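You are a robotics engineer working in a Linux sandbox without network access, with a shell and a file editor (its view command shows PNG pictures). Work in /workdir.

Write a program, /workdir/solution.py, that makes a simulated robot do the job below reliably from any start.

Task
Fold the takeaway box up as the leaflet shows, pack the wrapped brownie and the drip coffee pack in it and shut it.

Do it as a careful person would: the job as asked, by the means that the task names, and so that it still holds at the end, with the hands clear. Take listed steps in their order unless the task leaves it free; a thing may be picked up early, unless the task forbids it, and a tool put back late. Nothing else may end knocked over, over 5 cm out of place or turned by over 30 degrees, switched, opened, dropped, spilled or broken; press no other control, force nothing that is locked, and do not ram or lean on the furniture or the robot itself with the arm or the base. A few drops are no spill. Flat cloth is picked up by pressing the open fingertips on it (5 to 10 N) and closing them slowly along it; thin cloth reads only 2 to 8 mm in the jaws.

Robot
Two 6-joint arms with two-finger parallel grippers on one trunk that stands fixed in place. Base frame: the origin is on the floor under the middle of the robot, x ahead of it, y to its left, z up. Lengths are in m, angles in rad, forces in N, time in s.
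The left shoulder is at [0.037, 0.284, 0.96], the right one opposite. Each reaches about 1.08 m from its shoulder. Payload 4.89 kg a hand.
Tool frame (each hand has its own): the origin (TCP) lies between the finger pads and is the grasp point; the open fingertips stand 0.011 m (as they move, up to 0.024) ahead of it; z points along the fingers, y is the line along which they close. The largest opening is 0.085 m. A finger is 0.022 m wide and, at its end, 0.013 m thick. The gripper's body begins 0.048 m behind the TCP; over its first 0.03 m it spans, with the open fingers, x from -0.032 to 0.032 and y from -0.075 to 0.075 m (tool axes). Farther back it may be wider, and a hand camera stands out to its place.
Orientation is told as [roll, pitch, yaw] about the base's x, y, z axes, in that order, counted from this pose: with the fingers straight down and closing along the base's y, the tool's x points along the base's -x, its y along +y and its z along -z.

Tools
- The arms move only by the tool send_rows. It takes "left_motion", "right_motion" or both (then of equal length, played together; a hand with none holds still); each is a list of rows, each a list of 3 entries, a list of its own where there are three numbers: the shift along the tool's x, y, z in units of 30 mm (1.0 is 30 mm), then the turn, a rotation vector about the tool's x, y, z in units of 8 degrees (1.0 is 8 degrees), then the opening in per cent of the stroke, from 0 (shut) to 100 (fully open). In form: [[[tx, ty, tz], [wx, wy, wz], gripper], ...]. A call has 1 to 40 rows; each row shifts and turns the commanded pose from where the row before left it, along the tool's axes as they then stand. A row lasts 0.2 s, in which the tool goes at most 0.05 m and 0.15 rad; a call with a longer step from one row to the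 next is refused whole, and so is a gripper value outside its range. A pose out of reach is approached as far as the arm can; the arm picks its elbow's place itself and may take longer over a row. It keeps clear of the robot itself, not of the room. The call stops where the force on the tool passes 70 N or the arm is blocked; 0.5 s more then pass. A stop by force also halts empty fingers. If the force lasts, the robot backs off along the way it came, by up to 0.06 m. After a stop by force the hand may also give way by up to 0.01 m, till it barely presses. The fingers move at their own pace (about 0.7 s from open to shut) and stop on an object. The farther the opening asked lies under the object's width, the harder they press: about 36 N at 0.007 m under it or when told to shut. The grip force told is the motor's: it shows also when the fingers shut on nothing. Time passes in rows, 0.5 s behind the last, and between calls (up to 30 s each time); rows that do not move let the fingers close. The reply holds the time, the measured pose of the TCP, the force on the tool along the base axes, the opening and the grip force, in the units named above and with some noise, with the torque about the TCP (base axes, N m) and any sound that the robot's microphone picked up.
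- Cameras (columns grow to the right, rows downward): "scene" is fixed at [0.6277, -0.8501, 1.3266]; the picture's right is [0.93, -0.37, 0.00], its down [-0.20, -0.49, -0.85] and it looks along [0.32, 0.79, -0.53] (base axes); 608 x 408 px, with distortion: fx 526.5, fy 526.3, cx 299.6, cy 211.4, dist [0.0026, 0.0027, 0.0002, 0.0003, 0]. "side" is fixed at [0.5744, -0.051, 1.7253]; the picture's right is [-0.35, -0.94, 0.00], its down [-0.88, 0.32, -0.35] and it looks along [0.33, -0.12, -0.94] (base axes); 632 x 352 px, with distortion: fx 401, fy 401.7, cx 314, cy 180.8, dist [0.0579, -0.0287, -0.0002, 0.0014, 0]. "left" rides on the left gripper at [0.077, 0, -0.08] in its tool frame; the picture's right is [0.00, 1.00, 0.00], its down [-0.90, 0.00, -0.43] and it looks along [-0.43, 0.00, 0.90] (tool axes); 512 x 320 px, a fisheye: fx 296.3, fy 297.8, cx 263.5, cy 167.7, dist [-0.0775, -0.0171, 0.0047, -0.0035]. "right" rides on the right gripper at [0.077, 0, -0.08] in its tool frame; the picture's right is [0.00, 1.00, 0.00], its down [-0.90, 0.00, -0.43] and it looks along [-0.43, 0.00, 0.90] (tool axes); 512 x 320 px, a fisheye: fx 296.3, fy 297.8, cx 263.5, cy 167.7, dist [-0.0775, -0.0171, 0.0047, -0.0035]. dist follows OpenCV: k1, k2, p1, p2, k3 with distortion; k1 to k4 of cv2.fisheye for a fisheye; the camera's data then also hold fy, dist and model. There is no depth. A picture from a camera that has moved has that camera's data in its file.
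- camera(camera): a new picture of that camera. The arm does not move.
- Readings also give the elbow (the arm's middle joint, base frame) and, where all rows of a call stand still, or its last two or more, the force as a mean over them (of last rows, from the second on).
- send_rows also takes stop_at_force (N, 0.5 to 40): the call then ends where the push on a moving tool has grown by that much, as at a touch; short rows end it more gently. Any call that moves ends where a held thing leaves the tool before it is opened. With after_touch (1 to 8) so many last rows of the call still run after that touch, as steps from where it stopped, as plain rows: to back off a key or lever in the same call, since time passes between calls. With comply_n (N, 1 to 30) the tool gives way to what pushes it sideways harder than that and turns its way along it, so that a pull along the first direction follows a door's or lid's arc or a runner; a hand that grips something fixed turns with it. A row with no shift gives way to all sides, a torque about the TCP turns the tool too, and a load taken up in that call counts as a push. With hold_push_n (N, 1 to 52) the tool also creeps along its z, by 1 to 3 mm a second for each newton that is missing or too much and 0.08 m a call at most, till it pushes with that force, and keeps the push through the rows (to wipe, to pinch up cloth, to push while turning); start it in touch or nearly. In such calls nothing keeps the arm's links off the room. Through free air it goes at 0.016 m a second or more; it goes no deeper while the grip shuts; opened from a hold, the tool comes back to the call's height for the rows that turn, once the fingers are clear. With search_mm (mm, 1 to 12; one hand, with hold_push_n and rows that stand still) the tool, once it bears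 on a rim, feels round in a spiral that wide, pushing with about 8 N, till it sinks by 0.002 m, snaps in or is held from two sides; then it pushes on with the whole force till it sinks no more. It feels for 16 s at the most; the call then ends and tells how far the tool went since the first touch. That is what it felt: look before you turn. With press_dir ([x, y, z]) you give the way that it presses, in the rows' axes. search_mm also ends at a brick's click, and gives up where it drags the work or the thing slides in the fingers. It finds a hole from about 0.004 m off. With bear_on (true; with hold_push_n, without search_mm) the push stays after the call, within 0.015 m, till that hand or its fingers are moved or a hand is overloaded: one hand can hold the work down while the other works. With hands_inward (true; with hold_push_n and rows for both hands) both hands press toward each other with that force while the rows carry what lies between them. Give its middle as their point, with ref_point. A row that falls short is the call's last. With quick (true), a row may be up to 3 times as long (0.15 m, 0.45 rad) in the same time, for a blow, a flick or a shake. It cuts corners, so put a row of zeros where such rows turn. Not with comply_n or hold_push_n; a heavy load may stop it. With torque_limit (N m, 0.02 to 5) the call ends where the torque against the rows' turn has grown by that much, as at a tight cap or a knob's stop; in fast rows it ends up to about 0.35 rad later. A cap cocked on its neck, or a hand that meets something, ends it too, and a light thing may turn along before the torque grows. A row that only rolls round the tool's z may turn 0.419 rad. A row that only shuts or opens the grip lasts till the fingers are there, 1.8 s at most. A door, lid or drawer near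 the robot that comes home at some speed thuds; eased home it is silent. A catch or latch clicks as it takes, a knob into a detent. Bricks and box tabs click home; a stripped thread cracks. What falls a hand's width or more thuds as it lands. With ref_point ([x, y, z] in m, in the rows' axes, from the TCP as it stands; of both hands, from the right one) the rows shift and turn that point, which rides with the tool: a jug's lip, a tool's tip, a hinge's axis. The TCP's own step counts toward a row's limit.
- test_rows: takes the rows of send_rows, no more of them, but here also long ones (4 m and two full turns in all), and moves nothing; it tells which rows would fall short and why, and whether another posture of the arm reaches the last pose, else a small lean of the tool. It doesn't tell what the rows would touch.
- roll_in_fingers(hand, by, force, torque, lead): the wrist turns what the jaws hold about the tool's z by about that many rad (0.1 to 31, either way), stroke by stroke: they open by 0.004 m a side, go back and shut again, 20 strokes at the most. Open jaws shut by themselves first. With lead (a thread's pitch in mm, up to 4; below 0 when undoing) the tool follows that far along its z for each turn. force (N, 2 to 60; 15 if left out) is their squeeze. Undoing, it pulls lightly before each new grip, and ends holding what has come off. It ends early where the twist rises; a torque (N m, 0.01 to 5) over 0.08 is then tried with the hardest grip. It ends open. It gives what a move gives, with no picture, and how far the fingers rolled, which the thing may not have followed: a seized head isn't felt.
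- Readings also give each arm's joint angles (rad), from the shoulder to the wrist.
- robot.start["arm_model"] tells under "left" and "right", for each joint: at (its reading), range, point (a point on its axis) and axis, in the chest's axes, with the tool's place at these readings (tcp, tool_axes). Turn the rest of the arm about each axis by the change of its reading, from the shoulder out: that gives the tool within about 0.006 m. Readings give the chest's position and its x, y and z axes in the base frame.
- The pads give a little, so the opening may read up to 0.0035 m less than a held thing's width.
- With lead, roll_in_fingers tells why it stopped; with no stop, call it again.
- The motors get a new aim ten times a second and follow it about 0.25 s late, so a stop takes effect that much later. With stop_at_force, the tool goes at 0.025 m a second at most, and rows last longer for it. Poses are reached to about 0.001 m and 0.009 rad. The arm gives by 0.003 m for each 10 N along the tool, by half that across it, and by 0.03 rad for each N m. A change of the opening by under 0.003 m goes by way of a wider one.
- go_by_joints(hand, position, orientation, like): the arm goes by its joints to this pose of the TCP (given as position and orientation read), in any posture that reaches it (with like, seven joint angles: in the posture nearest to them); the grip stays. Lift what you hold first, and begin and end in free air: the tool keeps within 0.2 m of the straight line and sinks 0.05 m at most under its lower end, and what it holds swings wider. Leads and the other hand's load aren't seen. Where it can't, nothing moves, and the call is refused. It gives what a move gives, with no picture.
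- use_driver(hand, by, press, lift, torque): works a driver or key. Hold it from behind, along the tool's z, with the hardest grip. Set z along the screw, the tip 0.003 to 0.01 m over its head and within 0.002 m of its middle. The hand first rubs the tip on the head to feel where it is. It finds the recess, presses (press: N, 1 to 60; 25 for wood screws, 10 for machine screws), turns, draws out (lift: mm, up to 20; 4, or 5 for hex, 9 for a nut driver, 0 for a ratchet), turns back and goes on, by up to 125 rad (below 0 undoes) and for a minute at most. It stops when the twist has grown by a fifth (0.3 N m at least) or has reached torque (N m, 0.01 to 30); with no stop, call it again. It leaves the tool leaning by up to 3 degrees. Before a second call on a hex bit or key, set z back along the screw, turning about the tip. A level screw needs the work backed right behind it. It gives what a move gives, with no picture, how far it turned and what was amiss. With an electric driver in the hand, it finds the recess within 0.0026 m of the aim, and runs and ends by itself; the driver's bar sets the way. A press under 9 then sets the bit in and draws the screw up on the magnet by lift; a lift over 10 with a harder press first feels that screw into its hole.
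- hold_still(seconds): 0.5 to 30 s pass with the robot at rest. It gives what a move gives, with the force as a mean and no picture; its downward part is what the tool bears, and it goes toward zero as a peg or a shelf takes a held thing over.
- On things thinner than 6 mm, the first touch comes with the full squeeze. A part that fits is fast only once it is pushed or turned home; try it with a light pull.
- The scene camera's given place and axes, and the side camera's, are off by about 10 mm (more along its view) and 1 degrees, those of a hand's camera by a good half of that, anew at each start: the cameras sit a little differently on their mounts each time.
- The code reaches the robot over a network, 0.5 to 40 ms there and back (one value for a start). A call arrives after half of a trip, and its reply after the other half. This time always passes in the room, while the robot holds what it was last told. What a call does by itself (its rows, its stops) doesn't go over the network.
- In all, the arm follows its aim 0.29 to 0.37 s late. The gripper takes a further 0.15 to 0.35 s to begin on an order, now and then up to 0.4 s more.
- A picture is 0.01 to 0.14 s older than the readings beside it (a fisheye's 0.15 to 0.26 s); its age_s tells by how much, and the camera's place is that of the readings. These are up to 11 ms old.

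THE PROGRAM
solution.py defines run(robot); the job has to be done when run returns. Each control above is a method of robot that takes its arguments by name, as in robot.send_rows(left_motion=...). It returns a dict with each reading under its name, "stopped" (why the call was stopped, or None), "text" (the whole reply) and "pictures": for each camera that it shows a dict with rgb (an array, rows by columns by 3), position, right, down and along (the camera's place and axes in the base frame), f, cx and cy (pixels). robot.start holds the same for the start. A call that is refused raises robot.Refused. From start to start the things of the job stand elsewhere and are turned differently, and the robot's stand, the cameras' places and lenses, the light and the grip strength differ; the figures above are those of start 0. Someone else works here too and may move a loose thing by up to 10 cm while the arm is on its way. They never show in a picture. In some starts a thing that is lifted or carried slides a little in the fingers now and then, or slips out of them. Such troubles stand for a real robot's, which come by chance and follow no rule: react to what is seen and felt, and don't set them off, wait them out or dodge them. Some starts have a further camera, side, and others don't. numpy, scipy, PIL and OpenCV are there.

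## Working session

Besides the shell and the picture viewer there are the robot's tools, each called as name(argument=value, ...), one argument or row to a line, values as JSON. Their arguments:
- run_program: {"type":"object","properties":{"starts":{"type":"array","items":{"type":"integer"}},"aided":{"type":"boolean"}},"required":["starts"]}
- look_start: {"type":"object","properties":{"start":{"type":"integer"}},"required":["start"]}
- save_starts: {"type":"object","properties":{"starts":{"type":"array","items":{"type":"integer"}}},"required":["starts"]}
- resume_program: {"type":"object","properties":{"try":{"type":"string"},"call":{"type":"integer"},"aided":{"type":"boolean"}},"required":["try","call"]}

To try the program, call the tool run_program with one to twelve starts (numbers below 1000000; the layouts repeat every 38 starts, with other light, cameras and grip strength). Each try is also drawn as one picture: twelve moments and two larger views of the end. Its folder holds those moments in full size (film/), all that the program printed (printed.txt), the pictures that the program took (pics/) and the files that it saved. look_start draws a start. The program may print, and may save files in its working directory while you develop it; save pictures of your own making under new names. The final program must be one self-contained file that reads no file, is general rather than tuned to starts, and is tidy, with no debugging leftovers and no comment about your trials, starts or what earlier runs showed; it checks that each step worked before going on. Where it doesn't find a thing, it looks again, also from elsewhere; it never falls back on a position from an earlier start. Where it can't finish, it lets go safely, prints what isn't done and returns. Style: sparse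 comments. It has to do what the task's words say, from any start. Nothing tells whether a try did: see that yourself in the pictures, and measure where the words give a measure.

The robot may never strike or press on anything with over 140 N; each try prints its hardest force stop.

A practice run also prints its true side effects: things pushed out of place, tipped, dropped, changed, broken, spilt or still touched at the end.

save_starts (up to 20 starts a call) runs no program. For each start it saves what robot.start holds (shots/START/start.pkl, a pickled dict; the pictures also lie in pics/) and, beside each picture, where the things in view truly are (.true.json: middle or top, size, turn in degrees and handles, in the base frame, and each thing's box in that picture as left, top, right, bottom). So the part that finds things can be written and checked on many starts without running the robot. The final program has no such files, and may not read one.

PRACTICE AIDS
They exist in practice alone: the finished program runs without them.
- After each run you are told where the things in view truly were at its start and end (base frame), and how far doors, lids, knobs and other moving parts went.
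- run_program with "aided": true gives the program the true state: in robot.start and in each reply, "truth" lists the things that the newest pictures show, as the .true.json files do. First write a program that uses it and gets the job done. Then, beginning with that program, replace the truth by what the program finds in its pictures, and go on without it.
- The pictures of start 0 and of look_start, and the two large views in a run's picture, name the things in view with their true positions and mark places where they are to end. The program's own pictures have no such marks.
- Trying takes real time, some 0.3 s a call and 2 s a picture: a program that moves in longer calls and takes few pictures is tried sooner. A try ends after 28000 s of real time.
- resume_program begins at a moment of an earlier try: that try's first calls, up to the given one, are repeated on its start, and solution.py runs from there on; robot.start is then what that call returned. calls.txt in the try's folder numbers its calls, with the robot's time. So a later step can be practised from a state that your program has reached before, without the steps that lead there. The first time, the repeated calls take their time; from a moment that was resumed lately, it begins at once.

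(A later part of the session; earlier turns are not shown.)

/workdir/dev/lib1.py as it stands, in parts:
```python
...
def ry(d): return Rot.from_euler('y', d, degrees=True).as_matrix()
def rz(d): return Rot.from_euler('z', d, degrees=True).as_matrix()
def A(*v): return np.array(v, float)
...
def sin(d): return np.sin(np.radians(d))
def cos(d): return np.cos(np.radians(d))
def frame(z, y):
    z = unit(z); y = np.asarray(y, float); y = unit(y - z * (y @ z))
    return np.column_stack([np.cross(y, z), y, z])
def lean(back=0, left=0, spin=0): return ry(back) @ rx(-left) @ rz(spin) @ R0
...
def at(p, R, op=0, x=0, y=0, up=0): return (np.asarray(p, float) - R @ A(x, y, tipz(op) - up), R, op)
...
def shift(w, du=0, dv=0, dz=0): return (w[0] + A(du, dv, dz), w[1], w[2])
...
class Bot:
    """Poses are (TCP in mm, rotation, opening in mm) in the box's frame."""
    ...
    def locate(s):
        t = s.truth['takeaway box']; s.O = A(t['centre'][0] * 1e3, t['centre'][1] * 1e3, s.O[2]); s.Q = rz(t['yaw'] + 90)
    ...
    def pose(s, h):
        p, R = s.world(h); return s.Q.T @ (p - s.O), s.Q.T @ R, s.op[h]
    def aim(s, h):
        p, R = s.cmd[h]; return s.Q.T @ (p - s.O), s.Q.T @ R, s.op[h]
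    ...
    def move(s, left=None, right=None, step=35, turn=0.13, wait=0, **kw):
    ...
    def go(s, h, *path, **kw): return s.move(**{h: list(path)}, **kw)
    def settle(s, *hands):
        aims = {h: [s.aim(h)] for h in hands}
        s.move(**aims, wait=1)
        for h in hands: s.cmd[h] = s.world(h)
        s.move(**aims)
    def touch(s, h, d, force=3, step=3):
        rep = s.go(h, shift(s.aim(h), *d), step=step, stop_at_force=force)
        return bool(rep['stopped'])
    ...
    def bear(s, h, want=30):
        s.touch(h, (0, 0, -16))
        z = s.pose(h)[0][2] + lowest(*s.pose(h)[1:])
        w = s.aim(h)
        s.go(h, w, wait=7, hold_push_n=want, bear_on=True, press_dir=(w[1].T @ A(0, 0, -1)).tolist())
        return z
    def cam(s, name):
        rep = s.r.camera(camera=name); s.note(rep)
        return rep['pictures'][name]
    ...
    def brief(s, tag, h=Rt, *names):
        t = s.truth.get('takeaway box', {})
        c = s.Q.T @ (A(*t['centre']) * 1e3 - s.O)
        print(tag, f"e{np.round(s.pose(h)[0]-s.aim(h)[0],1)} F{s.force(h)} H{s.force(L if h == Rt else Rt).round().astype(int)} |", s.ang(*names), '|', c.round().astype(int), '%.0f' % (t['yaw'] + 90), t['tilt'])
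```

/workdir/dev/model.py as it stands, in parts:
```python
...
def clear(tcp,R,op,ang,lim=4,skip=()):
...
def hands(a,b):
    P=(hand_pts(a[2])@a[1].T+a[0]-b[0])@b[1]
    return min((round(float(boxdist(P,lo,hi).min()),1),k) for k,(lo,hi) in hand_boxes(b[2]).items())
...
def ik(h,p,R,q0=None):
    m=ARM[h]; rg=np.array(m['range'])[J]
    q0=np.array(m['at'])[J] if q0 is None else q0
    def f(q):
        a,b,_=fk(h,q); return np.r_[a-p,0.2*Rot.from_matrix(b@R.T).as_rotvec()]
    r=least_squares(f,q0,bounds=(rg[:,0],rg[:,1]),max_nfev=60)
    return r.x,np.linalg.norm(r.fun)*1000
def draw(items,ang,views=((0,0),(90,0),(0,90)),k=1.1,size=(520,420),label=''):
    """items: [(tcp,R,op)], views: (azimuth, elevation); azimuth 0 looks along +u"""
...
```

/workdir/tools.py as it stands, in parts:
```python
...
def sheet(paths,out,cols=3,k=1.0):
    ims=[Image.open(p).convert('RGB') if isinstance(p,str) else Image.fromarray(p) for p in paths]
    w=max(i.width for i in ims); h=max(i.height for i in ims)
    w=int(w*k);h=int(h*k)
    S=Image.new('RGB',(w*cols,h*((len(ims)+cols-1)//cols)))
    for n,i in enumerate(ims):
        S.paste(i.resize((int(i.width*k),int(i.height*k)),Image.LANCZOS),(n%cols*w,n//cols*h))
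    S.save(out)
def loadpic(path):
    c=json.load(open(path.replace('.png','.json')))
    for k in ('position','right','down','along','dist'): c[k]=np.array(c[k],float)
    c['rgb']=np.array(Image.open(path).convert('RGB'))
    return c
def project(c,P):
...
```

```bash
cd /workdir; cat > dev/plan.py <<'E'
def lid_frame(B, lid):
    o = A(44 + 58 * cos(B), 0, 1.5 + 58 * sin(B)); a = B + lid
    return o, A(cos(a), 0, sin(a)), A(-sin(a), 0, cos(a))
V = A(0, 1, 0)
def back_push(B, lid, press=0, tilt=0):
    o, r, n = lid_frame(B, lid)
    R = ry(tilt) @ rz(-18) @ lean(0, -28, 0)
    return at(o + (71.8 - press) * r - 94 * V - 1.5 * n * min(B / 10, 1), R, 0, x=11, up=2.5)
def back_pinch(B, absolute, op, sink=0):
    o, r, n = lid_frame(B, absolute - B)
    R = frame(-r + V, n)
    return (o + 62 * r - 50 * V - 24 * R[:, 2] - A(0, 0, sink), R, op)
HOLD_BACK = at((-24, -20, 12), lean(-30, 0, 0), 85, x=11)
E
cat > /tmp/a.py <<'E'
import sys; sys.path[:0]=['/workdir','/workdir/dev']
from model import *
exec(open('dev/lib1.py').read()); exec(open('dev/plan.py').read())
O=A(750,-40,748); H=shift(HOLD_BACK,dz=-9); q=None; ims=[]
def chk(w,ang,show=False,h='right',H=H):
    global q
    q,e=ik(h,(O+w[0])/1e3,w[1],q)
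    print(ang,np.degrees(q).round(),'%.1f'%e,clear(*w,ang,2),'H',clear(*H,ang,2,('base',)),hands(w,H))
    if show: ims.append(draw([w,H],ang,views=((0,0),(90,0)),k=0.9,size=(400,330),label=str(ang)))
for B,l in ((0,0),(15,15),(30,30),(45,45),(55,55),(65,65)): chk(back_push(B,l),dict(B=B,lid=l),B in (30,65))
for B,a,op in ((32,64,85),(32,64,3),(90,90,3),(148,75,3),(100,65,3)): chk(back_pinch(B,a,op),dict(B=B,lid=a-B),B==148 or op==85)
cv2.imwrite('v/a.png',np.vstack([np.hstack(ims[:2]),np.hstack(ims[2:])]))
E
python /tmp/a.py
```

```text
{'B': 0, 'lid': 0} [  2.  66.  49. 126.  64.  23.] 0.0 {'wR:pad+': -1.3, 'wR:pad-': -1.3, 'wR:back-': 0.7, 'board:back-': -3.3} H {} (103.6, 'fol-')
{'B': 15, 'lid': 15} [  2.  61.  52. 123.  64.  23.] 0.0 {'wR:pad+': -0.6, 'wR:pad-': -0.8, 'wR:back-': 0.8} H {} (102.0, 'side')
{'B': 30, 'lid': 30} [  2.  54.  60. 124.  64.  23.] 0.0 {'wR:pad+': -0.1, 'wR:pad-': -1.0, 'wR:back-': -0.1} H {} (95.2, 'side')
{'B': 45, 'lid': 45} [  2.  46.  71. 127.  64.  23.] 0.0 {'wR:pad+': 0.0, 'wR:pad-': -1.7, 'wR:back-': -1.5} H {} (73.0, 'wrist')
{'B': 55, 'lid': 55} [  2.  42.  78. 131.  64.  23.] 0.0 {'wR:pad+': -0.1, 'wR:pad-': -2.2, 'wR:back-': -1.6} H {} (44.1, 'wrist')
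{'B': 65, 'lid': 65} [  3.  39.  85. 134.  64.  23.] 0.0 {'wR:pad+': -0.4, 'wR:pad-': -2.3, 'wR:back-': -1.7} H {} (24.4, 'wrist')
{'B': 32, 'lid': 32} [  1.  76.  16.  67.  45. -89.] 0.0 {} H {} (86.0, 'side')
{'B': 32, 'lid': 32} [  1.  76.  16.  67.  45. -89.] 0.0 {'lid:pad+': 0.0, 'lid:pad-': -0.0, 'flap:pad+': 0.0, 'flap:pad-': -0.0, 'wR:pad+': 0.0, 'wR:pad-': -0.0} H {} (109.3, 'side')
{'B': 90, 'lid': 0} [  1.  45.  76. 122.  45. -89.] 0.0 {'lid:pad+': 0.0, 'lid:pad-': -0.0, 'flap:pad+': 0.0, 'flap:pad-': -0.0, 'wR:pad+': 0.0, 'wR:pad-': -0.0} H {} (37.7, 'side')
{'B': 148, 'lid': -73} [  1.  48.  72. 106.  45. -89.] 0.0 {'lid:pad+': -0.0, 'lid:pad-': 0.0, 'flap:pad+': -0.0, 'flap:pad-': 0.0, 'wR:pad+': -0.0, 'wR:pad-': 0.0} H {} (13.8, 'side')
{'B': 100, 'lid': -35} [  1.  59.  47.  81.  45. -89.] 0.0 {'lid:pad+': -0.0, 'lid:pad-': -0.0, 'flap:pad+': -0.0, 'flap:pad-': 0.0, 'wR:pad+': -0.0, 'wR:pad-': 0.0} H {} (57.0, 'side')
```

View /workdir/v/a.png

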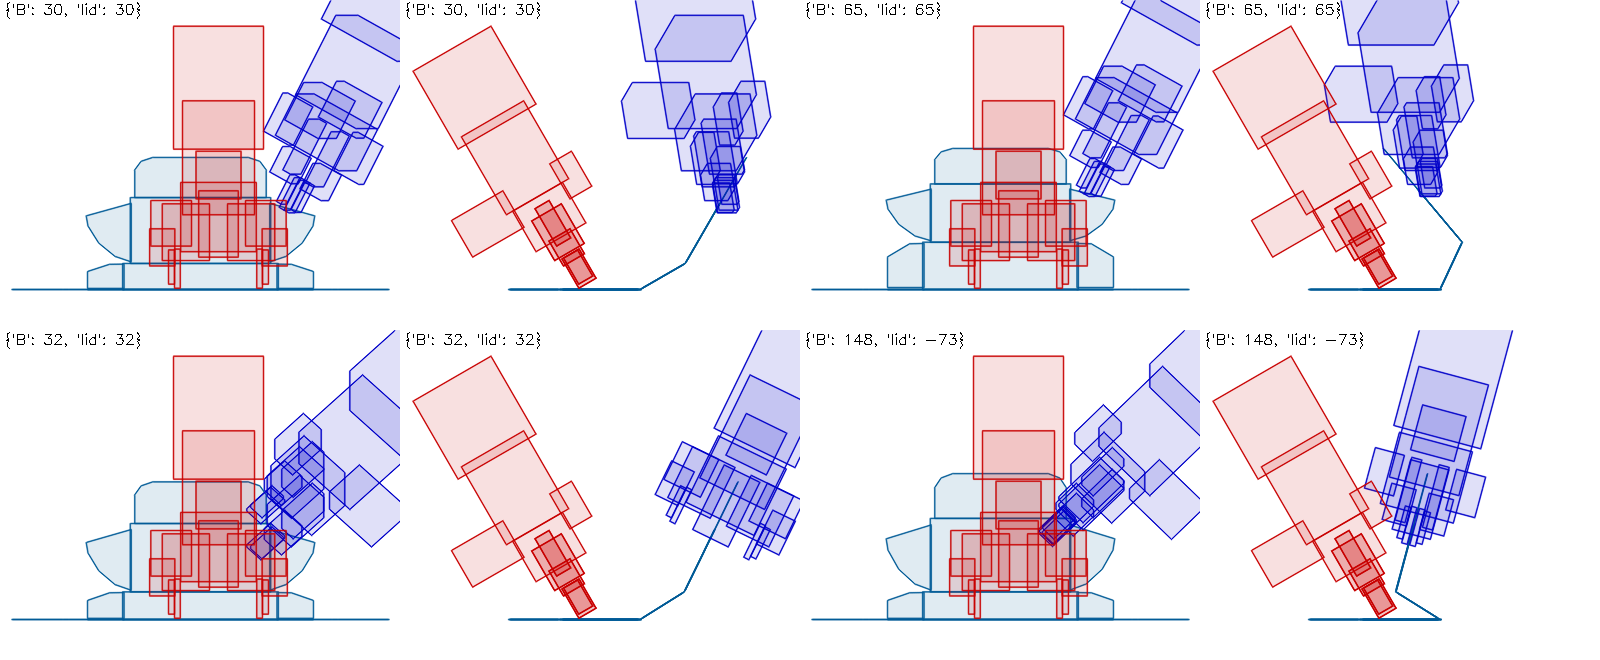

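```bash
cd /workdir; cat > dev/e13.py <<'E'
def run(robot):
    b = Bot(robot); b.locate()
    hold = shift(HOLD_BACK, dv=20)
    b.move(left=[shift(hold, dz=100), hold]); b.settle(L)
    b.bear(L, 20); w = b.aim(L)
    b.go(L, shift(w, du=-50), step=6, hold_push_n=20, press_dir=(w[1].T @ A(0, 0, -1)).tolist()); b.brief('drag', L)
    b.locate(); w = b.aim(L)
    b.go(L, w, wait=7, hold_push_n=40, bear_on=True, press_dir=(w[1].T @ A(0, 0, -1)).tolist()); print(b.pose(L)[0] - hold[0])
    sc = shift(back_push(0, 0, -9), dz=12)
    b.go(Rt, shift(sc, dz=100), sc); b.settle(Rt)
    b.touch(Rt, (0, 0, -16)); z = b.aim(Rt)[0][2]; print('z', z - back_push(0, 0)[0][2])
    w = back_push(0, 0, 4); dz = z - w[0][2]
    b.go(Rt, shift(w, dz=dz), step=3); b.brief('press')
    for seg in ((2, 4, 7, 10, 15), (20, 25, 30), (35, 40, 45), (50, 55, 60, 65)):
        b.go(Rt, *[shift(back_push(a, a, 4 * max(0, 1 - a / 25)), dz=dz * max(0, 1 - a / 25)) for a in seg], step=8); b.brief(f'{seg[-1]}')
    b.go(Rt, *[back_push(a, a) for a in (55, 45, 35)], shift(back_push(30, 30), 15, -25, 15)); b.brief('off')
    b.cam('scene'); b.brief('off')
E
cat dev/lib1.py dev/plan.py dev/e13.py > solution.py
```

```text
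(no output)
```

run_program(
  starts=[2],
  aided=true,
)

```text
start 2: the program ran to its end; ended at 34 s after 18 calls; force stops 0; side effects: takeaway box is still touched; picture: runs/018_start2/film.png
truly, at the start (base frame, m): takeaway box middle [0.75, -0.04, 0.749], turned -90.0 degrees; wrapped brownie middle [0.855, 0.251, 0.756], turned 109.0 degrees; takeaway box inside top [0.754, -0.04, 0.751], turned -90.0 degrees; drip coffee pack middle [0.904, -0.25, 0.756], turned -167.0 degrees; takeaway box left inner wall middle [0.75, 0.141, 0.749], turned to -0.0 degrees (shut 90.0, open 0.0); takeaway box left wall top middle [0.75, 0.11, 0.749], turned to -0.0 degrees (shut 90.0, open 0.0); takeaway box left front ear middle [0.679, 0.064, 0.749], turned to -0.0 degrees (shut 90.0, open 0.0); takeaway box right inner wall middle [0.75, -0.221, 0.749], turned to -0.0 degrees (shut 90.0, open 0.0); takeaway box left outer wall middle [0.75, 0.078, 0.749], turned to 0.0 degrees (shut 90.0, open 0.0); takeaway box right front ear middle [0.679, -0.144, 0.749], turned to -0.0 degrees (shut 90.0, open 0.0); takeaway box right wall top middle [0.75, -0.19, 0.749], turned to -0.0 degrees (shut 90.0, open 0.0); takeaway box right outer wall middle [0.75, -0.158, 0.749], turned to 0.0 degrees (shut 90.0, open 0.0); takeaway box left back ear middle [0.821, 0.064, 0.749], turned to 0.0 degrees (shut 90.0, open 0.0); takeaway box right back ear middle [0.821, -0.144, 0.749], turned to 0.0 degrees (shut 90.0, open 0.0); takeaway box front wall middle [0.677, -0.04, 0.749], turned to 0.0 degrees (shut 90.0, open 0.0); takeaway box left lid wing middle [0.894, 0.058, 0.749], turned to 0.0 degrees (shut 90.0, open 0.0)
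truly, at the end (base frame, m): takeaway box middle [0.702, -0.042, 0.749], turned -89.0 degrees; wrapped brownie middle [0.855, 0.251, 0.756], turned 109.0 degrees; takeaway box inside top [0.706, -0.042, 0.751], turned -89.0 degrees; drip coffee pack middle [0.904, -0.25, 0.756], turned -167.0 degrees; takeaway box front wall middle [0.629, -0.044, 0.75], turned to 0.4 degrees (shut 90.0, open 0.0); takeaway box back wall middle [0.775, -0.04, 0.749], turned to 0.0 degrees (shut 90.0, open 0.0); takeaway box left front ear middle [0.628, 0.06, 0.75], turned to 0.0 degrees (shut 90.0, open 0.0); takeaway box left outer wall middle [0.699, 0.076, 0.75], turned to 0.6 degrees (shut 90.0, open 0.0); takeaway box right front ear middle [0.633, -0.147, 0.75], turned to 0.0 degrees (shut 90.0, open 0.0); takeaway box right outer wall middle [0.705, -0.159, 0.75], turned to 0.2 degrees (shut 90.0, open 0.0); takeaway box right lid wing middle [0.848, -0.136, 0.749], turned to -0.0 degrees (shut 90.0, open 0.0); takeaway box left back ear middle [0.771, 0.064, 0.749], turned to 0.0 degrees (shut 90.0, open 0.0); takeaway box right back ear middle [0.776, -0.144, 0.75], turned to 0.2 degrees (shut 90.0, open 0.0); takeaway box left wall top middle [0.698, 0.108, 0.75], turned to 0.1 degrees (shut 90.0, open 0.0); box board middle [0.835, -0.04, 0.744], turned -90.0 degrees; takeaway box right wall top middle [0.705, -0.192, 0.75], turned to -0.0 degrees (shut 90.0, open 0.0)
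truly, parts that move: takeaway box left inner wall turns from 90 (shut) to 0 (open) degrees: -0 at the start, -0 to -0 on the way, -0 at the end; takeaway box left wall top turns from 90 (shut) to 0 (open) degrees: -0 at the start, -0 to 0.1 on the way, 0.1 at the end; takeaway box left front ear turns from 90 (shut) to 0 (open) degrees: -0 at the start, -0 to -0 on the way, 0 at the end; takeaway box right inner wall turns from 90 (shut) to 0 (open) degrees: -0 at the start, -0 to -0 on the way, 0 at the end; takeaway box left outer wall turns from 90 (shut) to 0 (open) degrees: 0 at the start, 0 to 0.7 on the way, 0.6 at the end; takeaway box right front ear turns from 90 (shut) to 0 (open) degrees: -0 at the start, -0 to -0 on the way, 0 at the end; takeaway box right wall top turns from 90 (shut) to 0 (open) degrees: -0 at the start, -0 to -0 on the way, -0 at the end; takeaway box right outer wall turns from 90 (shut) to 0 (open) degrees: 0 at the start, 0 to 0.2 on the way, 0.2 at the end
drag e[0. 0. 0.] F[ 5.9  0.2 17.8] H[0 0 0] | oL=0.7 | [-47  -1   1] 2 0
[  3.    2.6 -11.3]
z 4.104921512818965
press e[ 1.8 -1.7  1.1] F[ 8.8 -2.1 -0.8] H[ 3  2 41] | oL=0.7 | [-1 -1  1] 1 0
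15 e[ 1.2 -1.1 -0.5] F[ 3.9 -1.9 -0.7] H[ 1  2 39] | oL=0.7 B=13.3 lid=9.4 wR=9.2 | [-1 -1  1] 1 0
30 e[0.1 0.2 0.8] F[-0.5  0.   0.4] H[ 2  2 40] | oL=0.7 | [-1 -1  1] 1 0
45 e[-1.6 -0.3  0.9] F[ 0.1 -0.5  0. ] H[ 2  2 40] | oL=0.7 | [-1 -1  1] 1 0
65 e[0.1 0.7 2.8] F[-0.3  0.3 -0.5] H[ 1  2 40] | oL=0.7 | [-1 -1  1] 1 0
off e[-0.3  0.9  1.1] F[ 0.4 -0.2  0.3] H[ 2  2 41] | oL=0.6 | [-1 -1  1] 1 0
off e[-0.3  0.9  1.1] F[ 0.4 -0.2  0.3] H[ 2  2 41] | oL=0.6 | [-1 -1  1] 1 0
```

```bash
cd /workdir; cat > dev/e14.py <<'E'
def run(robot):
    b = Bot(robot); b.locate()
    w = back_push(0, 0, 4); dz = b.aim(Rt)[0][2] - w[0][2]
    P = lambda a: shift(back_push(a, a, 4 + min(a, 10) * 0.25 - max(a - 35, 0) * 0.1), dz=dz * max(0, 1 - a / 60))
    b.go(Rt, shift(w, dz=dz), step=3); b.brief('press')
    for seg in ((2, 4, 7, 10, 15), (20, 25), (30, 35), (40, 45), (50, 55), (60, 65)):
        b.go(Rt, *[P(a) for a in seg], step=8); b.cam('scene'); b.brief(f'{seg[-1]}')
    b.go(Rt, *[P(a) for a in (55, 45, 35)], shift(P(30), 25, -25, 15)); b.cam('scene'); b.brief('off')
E
cat dev/lib1.py dev/plan.py dev/e14.py > solution.py; cat runs/018_start2/calls.txt | tr '\n' ';'
```

```text
1 3.3 s send_rows;2 4.3 s send_rows;3 5.1 s send_rows;4 6.8 s send_rows;5 9.0 s send_rows;6 11.4 s send_rows;7 13.6 s send_rows;8 17.1 s send_rows;9 19.0 s send_rows;10 19.8 s send_rows;11 21.2 s send_rows;12 22.9 s send_rows;13 25.3 s send_rows;14 27.7 s send_rows;15 30.1 s send_rows;16 32.7 s send_rows;17 34.3 s send_rows;18 34.4 s camera;
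```

resume_program(
  try="018_start2",
  call=11,
  aided=true,
)

```text
start 2: the program ran to its end; ended at 34 s after 15 calls; force stops 0; side effects: takeaway box is still touched; picture: runs/019_start2/film.png
truly, at the start (base frame, m): takeaway box middle [0.75, -0.04, 0.749], turned -90.0 degrees; wrapped brownie middle [0.855, 0.251, 0.756], turned 109.0 degrees; takeaway box inside top [0.754, -0.04, 0.751], turned -90.0 degrees; drip coffee pack middle [0.904, -0.25, 0.756], turned -167.0 degrees; takeaway box left inner wall middle [0.75, 0.141, 0.749], turned to -0.0 degrees (shut 90.0, open 0.0); takeaway box left wall top middle [0.75, 0.11, 0.749], turned to -0.0 degrees (shut 90.0, open 0.0); takeaway box left front ear middle [0.679, 0.064, 0.749], turned to -0.0 degrees (shut 90.0, open 0.0); takeaway box right inner wall middle [0.75, -0.221, 0.749], turned to -0.0 degrees (shut 90.0, open 0.0); takeaway box left outer wall middle [0.75, 0.078, 0.749], turned to 0.0 degrees (shut 90.0, open 0.0); takeaway box right front ear middle [0.679, -0.144, 0.749], turned to -0.0 degrees (shut 90.0, open 0.0); takeaway box right wall top middle [0.75, -0.19, 0.749], turned to -0.0 degrees (shut 90.0, open 0.0); takeaway box right outer wall middle [0.75, -0.158, 0.749], turned to 0.0 degrees (shut 90.0, open 0.0); takeaway box left back ear middle [0.821, 0.064, 0.749], turned to 0.0 degrees (shut 90.0, open 0.0); takeaway box right back ear middle [0.821, -0.144, 0.749], turned to 0.0 degrees (shut 90.0, open 0.0); takeaway box front wall middle [0.677, -0.04, 0.749], turned to 0.0 degrees (shut 90.0, open 0.0); takeaway box left lid wing middle [0.894, 0.058, 0.749], turned to 0.0 degrees (shut 90.0, open 0.0)
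truly, at the end (base frame, m): takeaway box middle [0.702, -0.042, 0.749], turned -89.0 degrees; wrapped brownie middle [0.855, 0.251, 0.756], turned 109.0 degrees; takeaway box inside top [0.706, -0.042, 0.751], turned -89.0 degrees; drip coffee pack middle [0.904, -0.25, 0.756], turned -167.0 degrees; takeaway box front wall middle [0.629, -0.043, 0.75], turned to 0.5 degrees (shut 90.0, open 0.0); takeaway box back wall middle [0.775, -0.041, 0.749], turned to -0.0 degrees (shut 90.0, open 0.0); takeaway box left front ear middle [0.629, 0.061, 0.75], turned to 0.0 degrees (shut 90.0, open 0.0); takeaway box left outer wall middle [0.7, 0.076, 0.75], turned to 0.5 degrees (shut 90.0, open 0.0); takeaway box right front ear middle [0.632, -0.146, 0.75], turned to 0.0 degrees (shut 90.0, open 0.0); takeaway box right outer wall middle [0.703, -0.159, 0.75], turned to 0.3 degrees (shut 90.0, open 0.0); takeaway box right lid wing middle [0.846, -0.137, 0.753], turned to -0.3 degrees (shut 90.0, open 0.0); takeaway box left back ear middle [0.771, 0.063, 0.749], turned to 0.0 degrees (shut 90.0, open 0.0); takeaway box right back ear middle [0.774, -0.144, 0.749], turned to 0.0 degrees (shut 90.0, open 0.0); takeaway box left wall top middle [0.699, 0.108, 0.75], turned to 0.0 degrees (shut 90.0, open 0.0); box board middle [0.835, -0.04, 0.744], turned -90.0 degrees; takeaway box right wall top middle [0.704, -0.192, 0.75], turned to 0.1 degrees (shut 90.0, open 0.0)
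truly, parts that move: takeaway box left inner wall turns from 90 (shut) to 0 (open) degrees: -0 at the start, -0 to -0 on the way, -0 at the end; takeaway box left wall top turns from 90 (shut) to 0 (open) degrees: -0 at the start, -0 to -0 on the way, 0 at the end; takeaway box left front ear turns from 90 (shut) to 0 (open) degrees: -0 at the start, -0 to -0 on the way, 0 at the end; takeaway box right inner wall turns from 90 (shut) to 0 (open) degrees: -0 at the start, -0 to 0.1 on the way, 0.1 at the end; takeaway box left outer wall turns from 90 (shut) to 0 (open) degrees: 0 at the start, 0 to 0.5 on the way, 0.5 at the end; takeaway box right front ear turns from 90 (shut) to 0 (open) degrees: -0 at the start, -0 to -0 on the way, 0 at the end; takeaway box right wall top turns from 90 (shut) to 0 (open) degrees: -0 at the start, -0 to 0.1 on the way, 0.1 at the end; takeaway box right outer wall turns from 90 (shut) to 0 (open) degrees: 0 at the start, 0 to 0.3 on the way, 0.3 at the end
press e[ 2.1 -1.9  0.7] F[8.6 1.2 0.1] H[ 0  1 40] | F=0.5 oL=0.5 | [-1 -1  1] 1 0
15 e[ 3.5 -1.3  1.6] F[ 9.4 -2.3  1.6] H[ 0  2 41] | wR=9.5 F=0.5 B=12.5 oL=0.5 lid=13.4 | [-1 -1  1] 1 0
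25 e[ 0.7  0.1 -0.5] F[-0.1 -0.6 -0.4] H[ 0  2 41] | F=0.5 oL=0.5 lid=5.5 | [-1 -1  1] 1 0
35 e[-0.3  0.9  0.5] F[-0.3 -0.5 -0.1] H[ 1  1 40] | F=0.5 oL=0.5 | [-1 -1  1] 1 0
45 e[0.7 0.2 1.3] F[-0.8 -0.1  0.3] H[ 1  1 41] | F=0.5 oL=0.5 | [-1 -1  1] 1 0
55 e[-0.5  1.4  1.2] F[ 0.1 -0.2 -1.3] H[ 1  1 40] | F=0.5 oL=0.5 | [-1 -1  1] 1 0
65 e[-0.2  2.3  2.2] F[0.  0.3 0.4] H[ 1  1 40] | F=0.5 oL=0.5 | [-1 -1  1] 1 0
off e[1.7 2.9 0.1] F[-0.7  0.   0.2] H[ 1  2 42] | F=0.5 oL=0.5 | [-1 -1  1] 1 0
```

```bash
cd /workdir; ls runs/019_start2/pics runs/019_start2/film | tr '\n' ' '; python - <<'E'
from tools import *
fs=sorted(glob.glob('runs/019_start2/pics/*scene.png'))
ims=[]
for f in fs[:3]:
    c=loadpic(f); u,v=project(c,[0.86,-0.13,0.79]).astype(int)
    ims.append(c['rgb'][max(v-60,0):v+60,max(u-80,0):u+80])
sheet(ims,'v/a.png',3,3.2)
E
```

```text
runs/019_start2/film: 00_0s.png 01_5s.png 02_12s.png 03_18s.png 04_23s.png 05_26s.png 06_28s.png 07_30s.png 08_31s.png 09_33s.png 10_34s.png 11_34s.png  runs/019_start2/pics: 019_scene.json 019_scene.png 021_scene.json 021_scene.png 023_scene.json 023_scene.png 025_scene.json 025_scene.png 027_scene.json 027_scene.png 029_scene.json 029_scene.png 031_scene.json 031_scene.png 
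```

View /workdir/v/a.png

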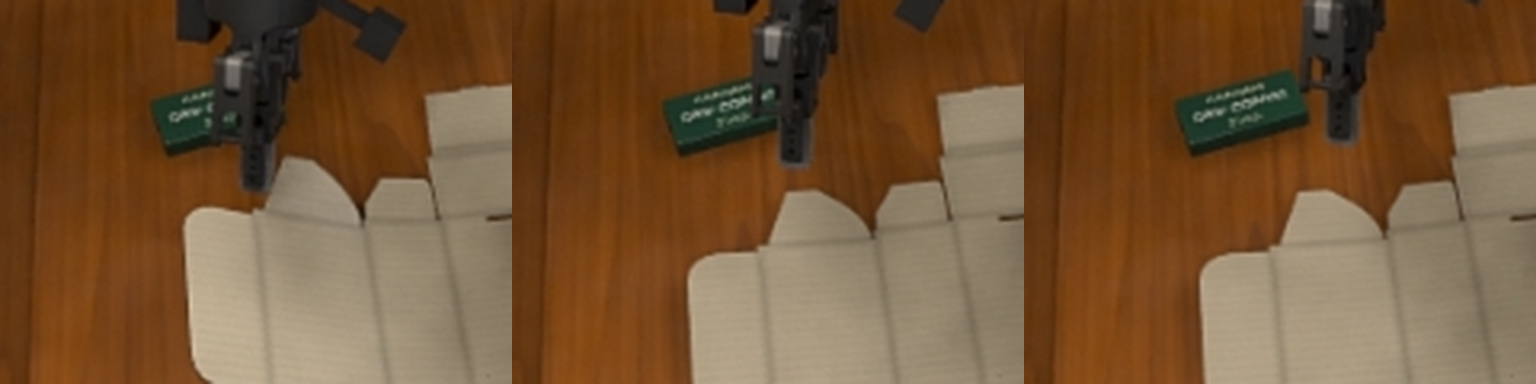

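```bash
cd /workdir; python - <<'E'
s=open('dev/plan.py').read()
a=s.index('def back_push'); b=s.index('def back_pinch')
s=s[:a]+'''def back_push(B, lid, press=0, side=20, up=0, v=-94):
    o, r, n = lid_frame(B, lid)
    R = rz(-18) @ lean(0, -side, 0)
    return at(o + (77 + (v + 78) * 0.327 - press) * r + v * V - 1.5 * n, R, 0, x=11, y=0 if up else -6.35, up=up)
'''+s[b:]
open('dev/plan.py','w').write(s)
E
cat > dev/e14.py <<'E'
def run(robot):
    b = Bot(robot); b.locate()
    sc = shift(back_push(0, 0, -9, v=-97), dz=8)
    b.go(Rt, sc); b.settle(Rt)
    b.touch(Rt, (0, 0, -16)); dz = b.aim(Rt)[0][2] - back_push(0, 0)[0][2]; print(dz)
    P = lambda a: shift(back_push(0, a, 6, v=-97), dz=dz)
    b.go(Rt, P(0), step=3); b.brief('press')
    for seg in ((2, 5, 10, 15, 20), (25, 30), (35, 40), (45, 50)):
        b.go(Rt, *[P(a) for a in seg], step=8); b.brief(f'{seg[-1]}')
    Q = lambda B, l, p=0: back_push(B, l, p, 35, 12, -95)
    b.go(Rt, P(40), P(30), shift(P(25), du=14), Q(0, 20, -12)); b.cam('scene'); b.brief('off')
    b.go(Rt, Q(0, 20, 4), step=4); b.brief('bite')
    for seg in (((3, 28), (10, 35), (20, 42)), ((30, 48), (40, 53)), ((50, 58), (65, 65))):
        b.go(Rt, *[Q(B, l, 3) for B, l in seg], step=8); b.cam('scene'); b.brief(f'{seg[-1]}')
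    b.go(Rt, Q(50, 55), Q(35, 40), shift(Q(30, 30), 15, -40, 15)); b.cam('scene'); b.brief('off')
E
cat dev/lib1.py dev/plan.py dev/e14.py > solution.py
```

```text
(no output)
```

resume_program(
  try="018_start2",
  call=11,
  aided=true,
)

```text
start 2: the program ran to its end; ended at 45 s after 20 calls; force stops 0; side effects: takeaway box is still touched; picture: runs/020_start2/film.png
truly, at the start (base frame, m): takeaway box middle [0.75, -0.04, 0.749], turned -90.0 degrees; wrapped brownie middle [0.855, 0.251, 0.756], turned 109.0 degrees; takeaway box inside top [0.754, -0.04, 0.751], turned -90.0 degrees; drip coffee pack middle [0.904, -0.25, 0.756], turned -167.0 degrees; takeaway box left inner wall middle [0.75, 0.141, 0.749], turned to -0.0 degrees (shut 90.0, open 0.0); takeaway box left wall top middle [0.75, 0.11, 0.749], turned to -0.0 degrees (shut 90.0, open 0.0); takeaway box left front ear middle [0.679, 0.064, 0.749], turned to -0.0 degrees (shut 90.0, open 0.0); takeaway box right inner wall middle [0.75, -0.221, 0.749], turned to -0.0 degrees (shut 90.0, open 0.0); takeaway box left outer wall middle [0.75, 0.078, 0.749], turned to 0.0 degrees (shut 90.0, open 0.0); takeaway box right front ear middle [0.679, -0.144, 0.749], turned to -0.0 degrees (shut 90.0, open 0.0); takeaway box right wall top middle [0.75, -0.19, 0.749], turned to -0.0 degrees (shut 90.0, open 0.0); takeaway box right outer wall middle [0.75, -0.158, 0.749], turned to 0.0 degrees (shut 90.0, open 0.0); takeaway box left back ear middle [0.821, 0.064, 0.749], turned to 0.0 degrees (shut 90.0, open 0.0); takeaway box right back ear middle [0.821, -0.144, 0.749], turned to 0.0 degrees (shut 90.0, open 0.0); takeaway box front wall middle [0.677,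 -0.04, 0.749], turned to 0.0 degrees (shut 90.0, open 0.0); takeaway box left lid wing middle [0.894, 0.058, 0.749], turned to 0.0 degrees (shut 90.0, open 0.0)
truly, at the end (base frame, m): takeaway box middle [0.701, -0.042, 0.749], turned -89.0 degrees; wrapped brownie middle [0.855, 0.251, 0.756], turned 109.0 degrees; takeaway box inside top [0.705, -0.042, 0.751], turned -89.0 degrees; drip coffee pack middle [0.904, -0.25, 0.756], turned -167.0 degrees; takeaway box front wall middle [0.628, -0.042, 0.75], turned to 0.5 degrees (shut 90.0, open 0.0); takeaway box right lid wing middle [0.82, -0.138, 0.808], turned to 2.7 degrees (shut 90.0, open 0.0); takeaway box back wall middle [0.772, -0.041, 0.76], turned to 21.3 degrees (shut 90.0, open 0.0); takeaway box left front ear middle [0.628, 0.061, 0.75], turned to 0.0 degrees (shut 90.0, open 0.0); takeaway box left outer wall middle [0.7, 0.076, 0.75], turned to 0.5 degrees (shut 90.0, open 0.0); takeaway box right front ear middle [0.631, -0.146, 0.75], turned to 0.0 degrees (shut 90.0, open 0.0); takeaway box right outer wall middle [0.703, -0.159, 0.75], turned to 0.3 degrees (shut 90.0, open 0.0); takeaway box left back ear middle [0.769, 0.063, 0.759], turned to 0.0 degrees (shut 90.0, open 0.0); takeaway box right back ear middle [0.772, -0.144, 0.759], turned to 0.0 degrees (shut 90.0, open 0.0); takeaway box lid middle [0.82, -0.04, 0.808], turned to 39.5 degrees (shut 90.0, open 0.0); takeaway box tuck flap middle [0.853, -0.04, 0.867], turned to -0.0 degrees (shut 90.0, open 0.0); takeaway box left wall top middle [0.699, 0.108, 0.75], turned to 0.0 degrees (shut 90.0, open 0.0)
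truly, parts that move: takeaway box left inner wall turns from 90 (shut) to 0 (open) degrees: -0 at the start, -0 to -0 on the way, -0 at the end; takeaway box left wall top turns from 90 (shut) to 0 (open) degrees: -0 at the start, -0 to -0 on the way, 0 at the end; takeaway box left front ear turns from 90 (shut) to 0 (open) degrees: -0 at the start, -0 to -0 on the way, 0 at the end; takeaway box right inner wall turns from 90 (shut) to 0 (open) degrees: -0 at the start, -0 to -0 on the way, -0 at the end; takeaway box left outer wall turns from 90 (shut) to 0 (open) degrees: 0 at the start, 0 to 0.5 on the way, 0.5 at the end; takeaway box right front ear turns from 90 (shut) to 0 (open) degrees: -0 at the start, -0 to -0 on the way, 0 at the end; takeaway box right wall top turns from 90 (shut) to 0 (open) degrees: -0 at the start, -0 to 0.1 on the way, 0.1 at the end; takeaway box right outer wall turns from 90 (shut) to 0 (open) degrees: 0 at the start, 0 to 0.3 on the way, 0.3 at the end
0.2695184530987724
press e[ 4.2 -2.   1.3] F[ 9.1 -1.8 -0.6] H[ 0  2 41] | F=0.5 oL=0.5 | [-1  0  1] 1 0
20 e[ 4.1 -2.1  1.1] F[11.9 -2.5  0. ] H[ 0  2 41] | wR=4.8 F=0.5 B=5.7 oL=0.5 lid=7.0 | [-1  0  1] 1 0
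30 e[ 4.9 -2.2  2.7] F[14.9 -4.8  3.5] H[-1  2 41] | wR=7.5 F=0.5 B=8.0 oL=0.5 lid=12.2 | [-2 -1  1] 1 0
40 e[ 6.  -2.2  3.4] F[12.3 -4.8  4.2] H[ 0  2 40] | wR=10.7 F=0.5 B=7.7 oL=0.5 lid=21.1 | [-2  0  1] 1 0
50 e[ 4.  -1.7  3.3] F[ 7.5 -2.8  3.2] H[-1  2 40] | wR=15.1 F=0.5 B=2.8 oL=0.5 lid=38.1 | [-2  0  1] 1 0
off e[ 0.1 -0.7  0.1] F[0.  1.  0.5] H[-1  2 41] | wR=0.8 F=0.5 oL=0.5 lid=13.7 | [-2  0  1] 1 0
bite e[ 3.7 -1.3  1.7] F[ 7.5 -0.   1.7] H[-2  1 40] | wR=0.9 F=0.5 oL=0.5 lid=14.3 | [-2  0  1] 1 0
(20, 42) e[ 2.  -1.6  0.7] F[ 2.7 -1.6  0.8] H[-2  2 41] | wR=8.5 F=0.5 B=10.4 oL=0.5 lid=48.9 | [-2 -1  1] 1 0
(40, 53) e[ 2.2 -0.   0.4] F[ 2.3  0.3 -0.7] H[-1  2 41] | wR=14.2 F=0.5 B=27.2 oL=0.5 lid=64.5 | [-2 -1  1] 1 0
(65, 65) e[ 1.4 -2.  -1. ] F[ 1.9 -0.   2. ] H[-1  1 39] | wR=12.0 F=0.5 B=52.7 oL=0.5 lid=82.8 | [-2 -1  1] 1 0
off e[-0.8 -1.5  0.4] F[-0.2  1.2 -0.5] H[-2  2 41] | wR=2.7 F=0.5 B=21.3 oL=0.5 lid=39.5 | [-2 -1  1] 1 0
```

```bash
cd /workdir; tail -3 runs/020_start2/calls.txt; cat > dev/e15.py <<'E'
def run(robot):
    b = Bot(robot); b.locate()
    w = back_pinch(22, 62, 85); out = shift(w, *(-70 * w[1][:, 2]))
    b.go(Rt, shift(b.aim(Rt), dv=-30, dz=30), out); b.settle(Rt)
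    b.go(Rt, w, step=15); b.brief('around')
    b.go(Rt, back_pinch(22, 62, 0), wait=4); b.brief('shut'); print(b.last['right_opening'], b.last['right_grasp_force'])
    for seg in (((40, 70), (60, 80), (90, 88)), ((105, 85), (120, 80)), ((130, 77), (138, 75)), ((143, 73), (148, 72))):
        b.go(Rt, *[back_pinch(B, a, 0, 1) for B, a in seg], step=10); b.cam('scene'); b.brief(f'{seg[-1]}'); print('   ', b.last['right_opening'], b.last['right_torque'])
    b.go(Rt, *[back_pinch(B, a, 0, 1) for B, a in ((135, 70), (120, 66), (100, 60))], step=10); b.brief('back')
    w = back_pinch(100, 60, 60)
    b.go(Rt, w, wait=3); b.go(Rt, shift(w, *(-80 * w[1][:, 2]))); b.cam('scene'); b.brief('off')
E
cat dev/lib1.py dev/plan.py dev/e15.py > solution.py
```

```text
29 42.8 s camera
30 44.6 s send_rows
31 44.7 s camera
```

resume_program(
  try="020_start2",
  call=31,
  aided=true,
)

```text
start 2: the program ran to its end; ended at 66 s after 17 calls; force stops 0; side effects: takeaway box is still touched; picture: runs/021_start2/film.png
truly, at the start (base frame, m): takeaway box middle [0.75, -0.04, 0.749], turned -90.0 degrees; wrapped brownie middle [0.855, 0.251, 0.756], turned 109.0 degrees; takeaway box inside top [0.754, -0.04, 0.751], turned -90.0 degrees; drip coffee pack middle [0.904, -0.25, 0.756], turned -167.0 degrees; takeaway box left inner wall middle [0.75, 0.141, 0.749], turned to -0.0 degrees (shut 90.0, open 0.0); takeaway box left wall top middle [0.75, 0.11, 0.749], turned to -0.0 degrees (shut 90.0, open 0.0); takeaway box left front ear middle [0.679, 0.064, 0.749], turned to -0.0 degrees (shut 90.0, open 0.0); takeaway box right inner wall middle [0.75, -0.221, 0.749], turned to -0.0 degrees (shut 90.0, open 0.0); takeaway box left outer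 wall middle [0.75, 0.078, 0.749], turned to 0.0 degrees (shut 90.0, open 0.0); takeaway box right front ear middle [0.679, -0.144, 0.749], turned to -0.0 degrees (shut 90.0, open 0.0); takeaway box right wall top middle [0.75, -0.19, 0.749], turned to -0.0 degrees (shut 90.0, open 0.0); takeaway box right outer wall middle [0.75, -0.158, 0.749], turned to 0.0 degrees (shut 90.0, open 0.0); takeaway box left back ear middle [0.821, 0.064, 0.749], turned to 0.0 degrees (shut 90.0, open 0.0); takeaway box right back ear middle [0.821, -0.144, 0.749], turned to 0.0 degrees (shut 90.0, open 0.0); takeaway box front wall middle [0.677, -0.04, 0.749], turned to 0.0 degrees (shut 90.0, open 0.0); takeaway box left lid wing middle [0.894, 0.058, 0.749], turned to 0.0 degrees (shut 90.0, open 0.0)
truly, at the end (base frame, m): takeaway box middle [0.701, -0.042, 0.749], turned -89.0 degrees; wrapped brownie middle [0.855, 0.251, 0.756], turned 109.0 degrees; takeaway box inside top [0.705, -0.042, 0.751], turned -89.0 degrees; drip coffee pack middle [0.904, -0.25, 0.756], turned -167.0 degrees; takeaway box front wall middle [0.628, -0.043, 0.75], turned to 0.5 degrees (shut 90.0, open 0.0); takeaway box back wall middle [0.756, -0.041, 0.777], turned to 68.9 degrees (shut 90.0, open 0.0); takeaway box right lid wing middle [0.796, -0.138, 0.835], turned to 0.3 degrees (shut 90.0, open 0.0); takeaway box left front ear middle [0.628, 0.061, 0.75], turned to 0.0 degrees (shut 90.0, open 0.0); takeaway box left outer wall middle [0.699, 0.076, 0.75], turned to 0.2 degrees (shut 90.0, open 0.0); takeaway box right front ear middle [0.631, -0.146, 0.75], turned to 0.0 degrees (shut 90.0, open 0.0); takeaway box right outer wall middle [0.703, -0.159, 0.75], turned to 0.1 degrees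 (shut 90.0, open 0.0); takeaway box left back ear middle [0.754, 0.063, 0.775], turned to -2.4 degrees (shut 90.0, open 0.0); takeaway box right back ear middle [0.757, -0.144, 0.775], turned to -2.4 degrees (shut 90.0, open 0.0); takeaway box lid middle [0.794, -0.04, 0.835], turned to -21.3 degrees (shut 90.0, open 0.0); takeaway box tuck flap middle [0.84, -0.039, 0.885], turned to -0.1 degrees (shut 90.0, open 0.0); takeaway box left wall top middle [0.699, 0.108, 0.75], turned to 0.0 degrees (shut 90.0, open 0.0)
truly, parts that move: takeaway box left inner wall turns from 90 (shut) to 0 (open) degrees: -0 at the start, -0 to -0 on the way, -0 at the end; takeaway box left wall top turns from 90 (shut) to 0 (open) degrees: -0 at the start, -0 to -0 on the way, 0 at the end; takeaway box left front ear turns from 90 (shut) to 0 (open) degrees: -0 at the start, -0 to -0 on the way, 0 at the end; takeaway box right inner wall turns from 90 (shut) to 0 (open) degrees: -0 at the start, -0 to -0 on the way, -0 at the end; takeaway box left outer wall turns from 90 (shut) to 0 (open) degrees: 0 at the start, 0 to 0.5 on the way, 0.2 at the end; takeaway box right front ear turns from 90 (shut) to 0 (open) degrees: -0 at the start, -0 to -0 on the way, 0 at the end; takeaway box right wall top turns from 90 (shut) to 0 (open) degrees: -0 at the start, -0 to 0.1 on the way, 0.1 at the end; takeaway box right outer wall turns from 90 (shut) to 0 (open) degrees: 0 at the start, 0 to 0.3 on the way, 0.1 at the end
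around e[ 1.  -1.7  1.5] F[-0.5  0.1  0.2] H[-1  0 40] | F=0.5 wR=3.1 B=21.7 oL=0.5 lid=38.7 | [ 0 -1  1] 1 0
shut e[ 0.9 -1.8  1. ] F[-0.4  0.2  0.9] H[-1  2 40] | F=0.5 wR=1.3 B=21.7 oL=0.5 lid=40.2 | [ 0 -1  1] 1 0
0.0033 28.7
(90, 88) e[ 2.1 -1.4  2.4] F[4.8 0.6 2.2] H[ 0  1 40] | F=0.5 wR=0.7 B=85.0 oL=0.5 lid=5.1 flap=-1.0 | [ 0 -1  1] 1 0
    0.0033 [-0.04, -0.44, -0.23]
(120, 80) e[ 2.1 -1.5  4.5] F[2.2 1.  5.9] H[-1  1 40] | F=0.5 B=116.0 lid=-34.7 flap=-1.0 | [ 0 -1  1] 1 0
    0.0033 [-0.14, -0.22, -0.2]
(138, 75) e[ 0.7 -1.5  4.9] F[ 1.7 -2.7  8.5] H[-1  2 40] | F=0.5 B=135.4 eBL=-1.5 eBR=-1.5 lid=-59.2 flap=-0.8 | [ 0 -1  1] 1 0
    0.0033 [-0.14, -0.09, -0.01]
(148, 72) e[ 2.7 -1.5  8.1] F[ 3.3 -3.2 12.9] H[ 0  1 40] | F=0.5 B=141.9 eBL=-13.5 eBR=-13.5 lid=-68.9 flap=-0.7 | [ 0 -1  1] 1 0
    0.0033 [-0.03, -0.05, -0.03]
back e[ 2.1 -1.4  2.7] F[ 2.  -2.1  3.6] H[-1  0 40] | F=0.5 B=98.3 eBL=-2.4 eBR=-2.4 lid=-38.1 | [ 0 -1  1] 1 0
off e[ 1.3 -2.9  0.2] F[ 0.9 -0.5  0.6] H[-2  2 41] | F=0.5 B=68.9 eBL=-2.4 eBR=-2.4 lid=-21.3 | [ 0 -1  1] 1 0
```

```bash
cd /workdir; cat >> dev/plan.py <<'E'
U = A(1, 0, 0); Z = A(0, 0, 1)
TIPS = A(*[(a * x, b * y, z) for a in (1, -1) for b in (1, -1) for x, y, z in ((11, 6.35, 0), (9, 13, -4))])
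def rest_on(p, n, R):
    """Shut fingertip over the point p of a face with outer normal n."""
    return at(p - n * (TIPS @ R.T @ n).min(), R)
def front_edge(a, press=0, tilt=0, up=0, v=-50):
    r, n = A(-cos(a), 0, sin(a)), A(-sin(a), 0, -cos(a))
    return at(A(-44, v, 1.5) + (58.3 - press) * r + 1.5 * n, lean(-tilt), x=-11, up=up)
def front_face(a, v=-50):
    r, n = A(-cos(a), 0, sin(a)), A(-sin(a), 0, -cos(a))
    R = lean(-np.interp(a, (40, 60, 100, 150), (45, 45, 35, 20)), -np.interp(a, (60, 120), (0, 18)))
    return rest_on(A(-44, v, 1.5) + np.interp(a, (40, 90, 150), (50, 42, 44)) * r + 1.5 * n, n, R)
HOLD_FRONT = at((22, 42, 12), lean(15), 85, x=-11)
def ear_push(k, s, W, E, gap=0):
    """k: +1 back wall, -1 front wall; s: +1 left, -1 right."""
    h, n = A(k * cos(W), 0, sin(W)), A(-k * sin(W), 0, cos(W))
    d, m = cos(E) * s * V + sin(E) * n, sin(E) * s * V - cos(E) * n
    return rest_on(A(44 * k, 85 * s, 1.5) + 18 * h + 30 * d + (1.5 + gap) * m, m, lean(0, 38 * s))
def hold_far(s): return at((0, -70 * s, 12), lean(0), 85)
E
cat > dev/chk.py <<'E'
import sys; sys.path[:0]=['/workdir','/workdir/dev']
from model import *
exec(open('/workdir/dev/lib1.py').read()); exec(open('/workdir/dev/plan.py').read())
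O=A(700,-40,748); q={'left':None,'right':None}; ims=[]; H=None
def chk(w,ang,tag='',show=False,h='right',views=((0,0),(90,0))):
    q[h],e=ik(h,(O+w[0])/1e3,w[1],q[h])
    c={k:v for k,v in clear(*w,ang,3).items() if v<(-1.6 if 'pad' in k or 'back' in k else 3)}
    print(tag,np.degrees(q[h]).round().astype(int),'' if e<.1 else 'FAR %.0f'%e,c,*(('H',clear(*H,ang,2,('base',)),hands(w,H)) if H else ()))
    if show: ims.append(draw([w]+([H] if H else []),ang,views=views,k=1.0,size=(400,330),label=str(tag)))
def save():
    while len(ims)%2: ims.append(ims[0]*0)
    cv2.imwrite('/workdir/v/a.png',np.vstack([np.hstack(ims[i:i+2]) for i in range(0,len(ims),2)]))
E
cat > /tmp/a.py <<'E'
exec(open('/workdir/dev/chk.py').read())
base=dict(B=69,lid=-21)
H=shift(HOLD_FRONT,dz=-9)
for a in (0,40): chk(front_edge(a),dict(base,F=a),a)
for a in (40,60,90,120,140,150): chk(front_face(a),dict(base,F=a,eFR=-25*(a>140),eFL=-25*(a>140)),a)
base['F']=80
H=shift(hold_far(-1),dz=-9)
for k,n in ((-1,'eFR'),(1,'eBR')):
    for E in (0,30,60,90,120,150): chk(ear_push(k,-1,80 if k<0 else 69,E),dict(base,**{n:E}),(k,E))
    base[n]=85
E
python /tmp/a.py
```

```text
0 [ 20  35 103 138  90  20]  {} H {'lid:side': -4.5, 'oL:pad+': 0.0} (34.2, 'cam')
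40 [ 19  33 100 133  90  19]  {} H {'lid:side': -4.5, 'oL:pad+': 0.0} (29.8, 'cam')
40 [ 26  43 121 206 108  19]  {} H {'lid:side': -4.5, 'oL:pad+': 0.0} (69.0, 'cam')
60 [ 26  42 120 204 108  19]  {} H {'lid:side': -4.5, 'oL:pad+': 0.0} (55.8, 'cam')
90 [ 19  38 119 195  93  15]  {} H {'lid:side': -4.5, 'oL:pad+': 0.0} (40.2, 'cam')
120 [ 13  37 114 183  78  11]  {} H {'lid:side': -4.5, 'oL:pad+': 0.0} (30.8, 'cam')
140 [ 12  37 109 172  77  11]  {} H {'lid:side': -4.5, 'oL:pad+': 0.0} (15.1, 'fol-')
150 [ 12  38 106 167  76  11]  {} H {'F:pad+': -1.4, 'F:pad-': -1.4, 'F:back-': 0.6, 'lid:side': -4.5, 'eFL:pad+': -0.1, 'oL:pad+': 0.0} (9.9, 'fol-')
(-1, 0) [ -3  36 109 143  52  -4]  {'eFR:pad+': -2.8, 'eFR:back+': -2.1} H {'oL:pad+': -0.0} (105.5, 'fol-')
(-1, 30) [ -3  37 107 141  52  -4]  {} H {'oL:pad+': -0.0} (105.1, 'fol-')
(-1, 60) [ -3  38 103 140  52  -4]  {} H {'oL:pad+': -0.0} (97.0, 'fol-')
(-1, 90) [ -1  40 101 140  52  -1]  {} H {'oL:pad+': -0.0} (79.6, 'fol-')
(-1, 120) [  0  40 100 141  52   0]  {} H {'oL:pad+': -0.0} (65.5, 'fol-')
(-1, 150) [  2  40 101 142  52   2]  {} H {'oL:pad+': -0.0} (50.7, 'fol-')
(1, 0) [ -3  48  86 132  52  -3]  {'eBR:pad+': -4.4, 'eBR:back+': -4.5, 'eBR:fol+': 1.9, 'eBR:pad-': -2.0, 'wR:palm': 2.6} H {'oL:pad+': -0.0} (106.6, 'fol-')
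(1, 30) [ -3  46  89 132  52  -4]  {} H {'oL:pad+': -0.0} (106.6, 'fol-')
(1, 60) [ -3  44  92 134  52  -3]  {} H {'oL:pad+': -0.0} (98.0, 'fol-')
(1, 90) [ -1  43  93 135  52  -1]  {} H {'oL:pad+': -0.0} (79.9, 'fol-')
(1, 120) [  0  43  93 136  52   0]  {} H {'oL:pad+': -0.0} (64.8, 'fol-')
(1, 150) [  1  44  91 137  52   2]  {} H {'oL:pad+': -0.0} (50.5, 'fol-')
```

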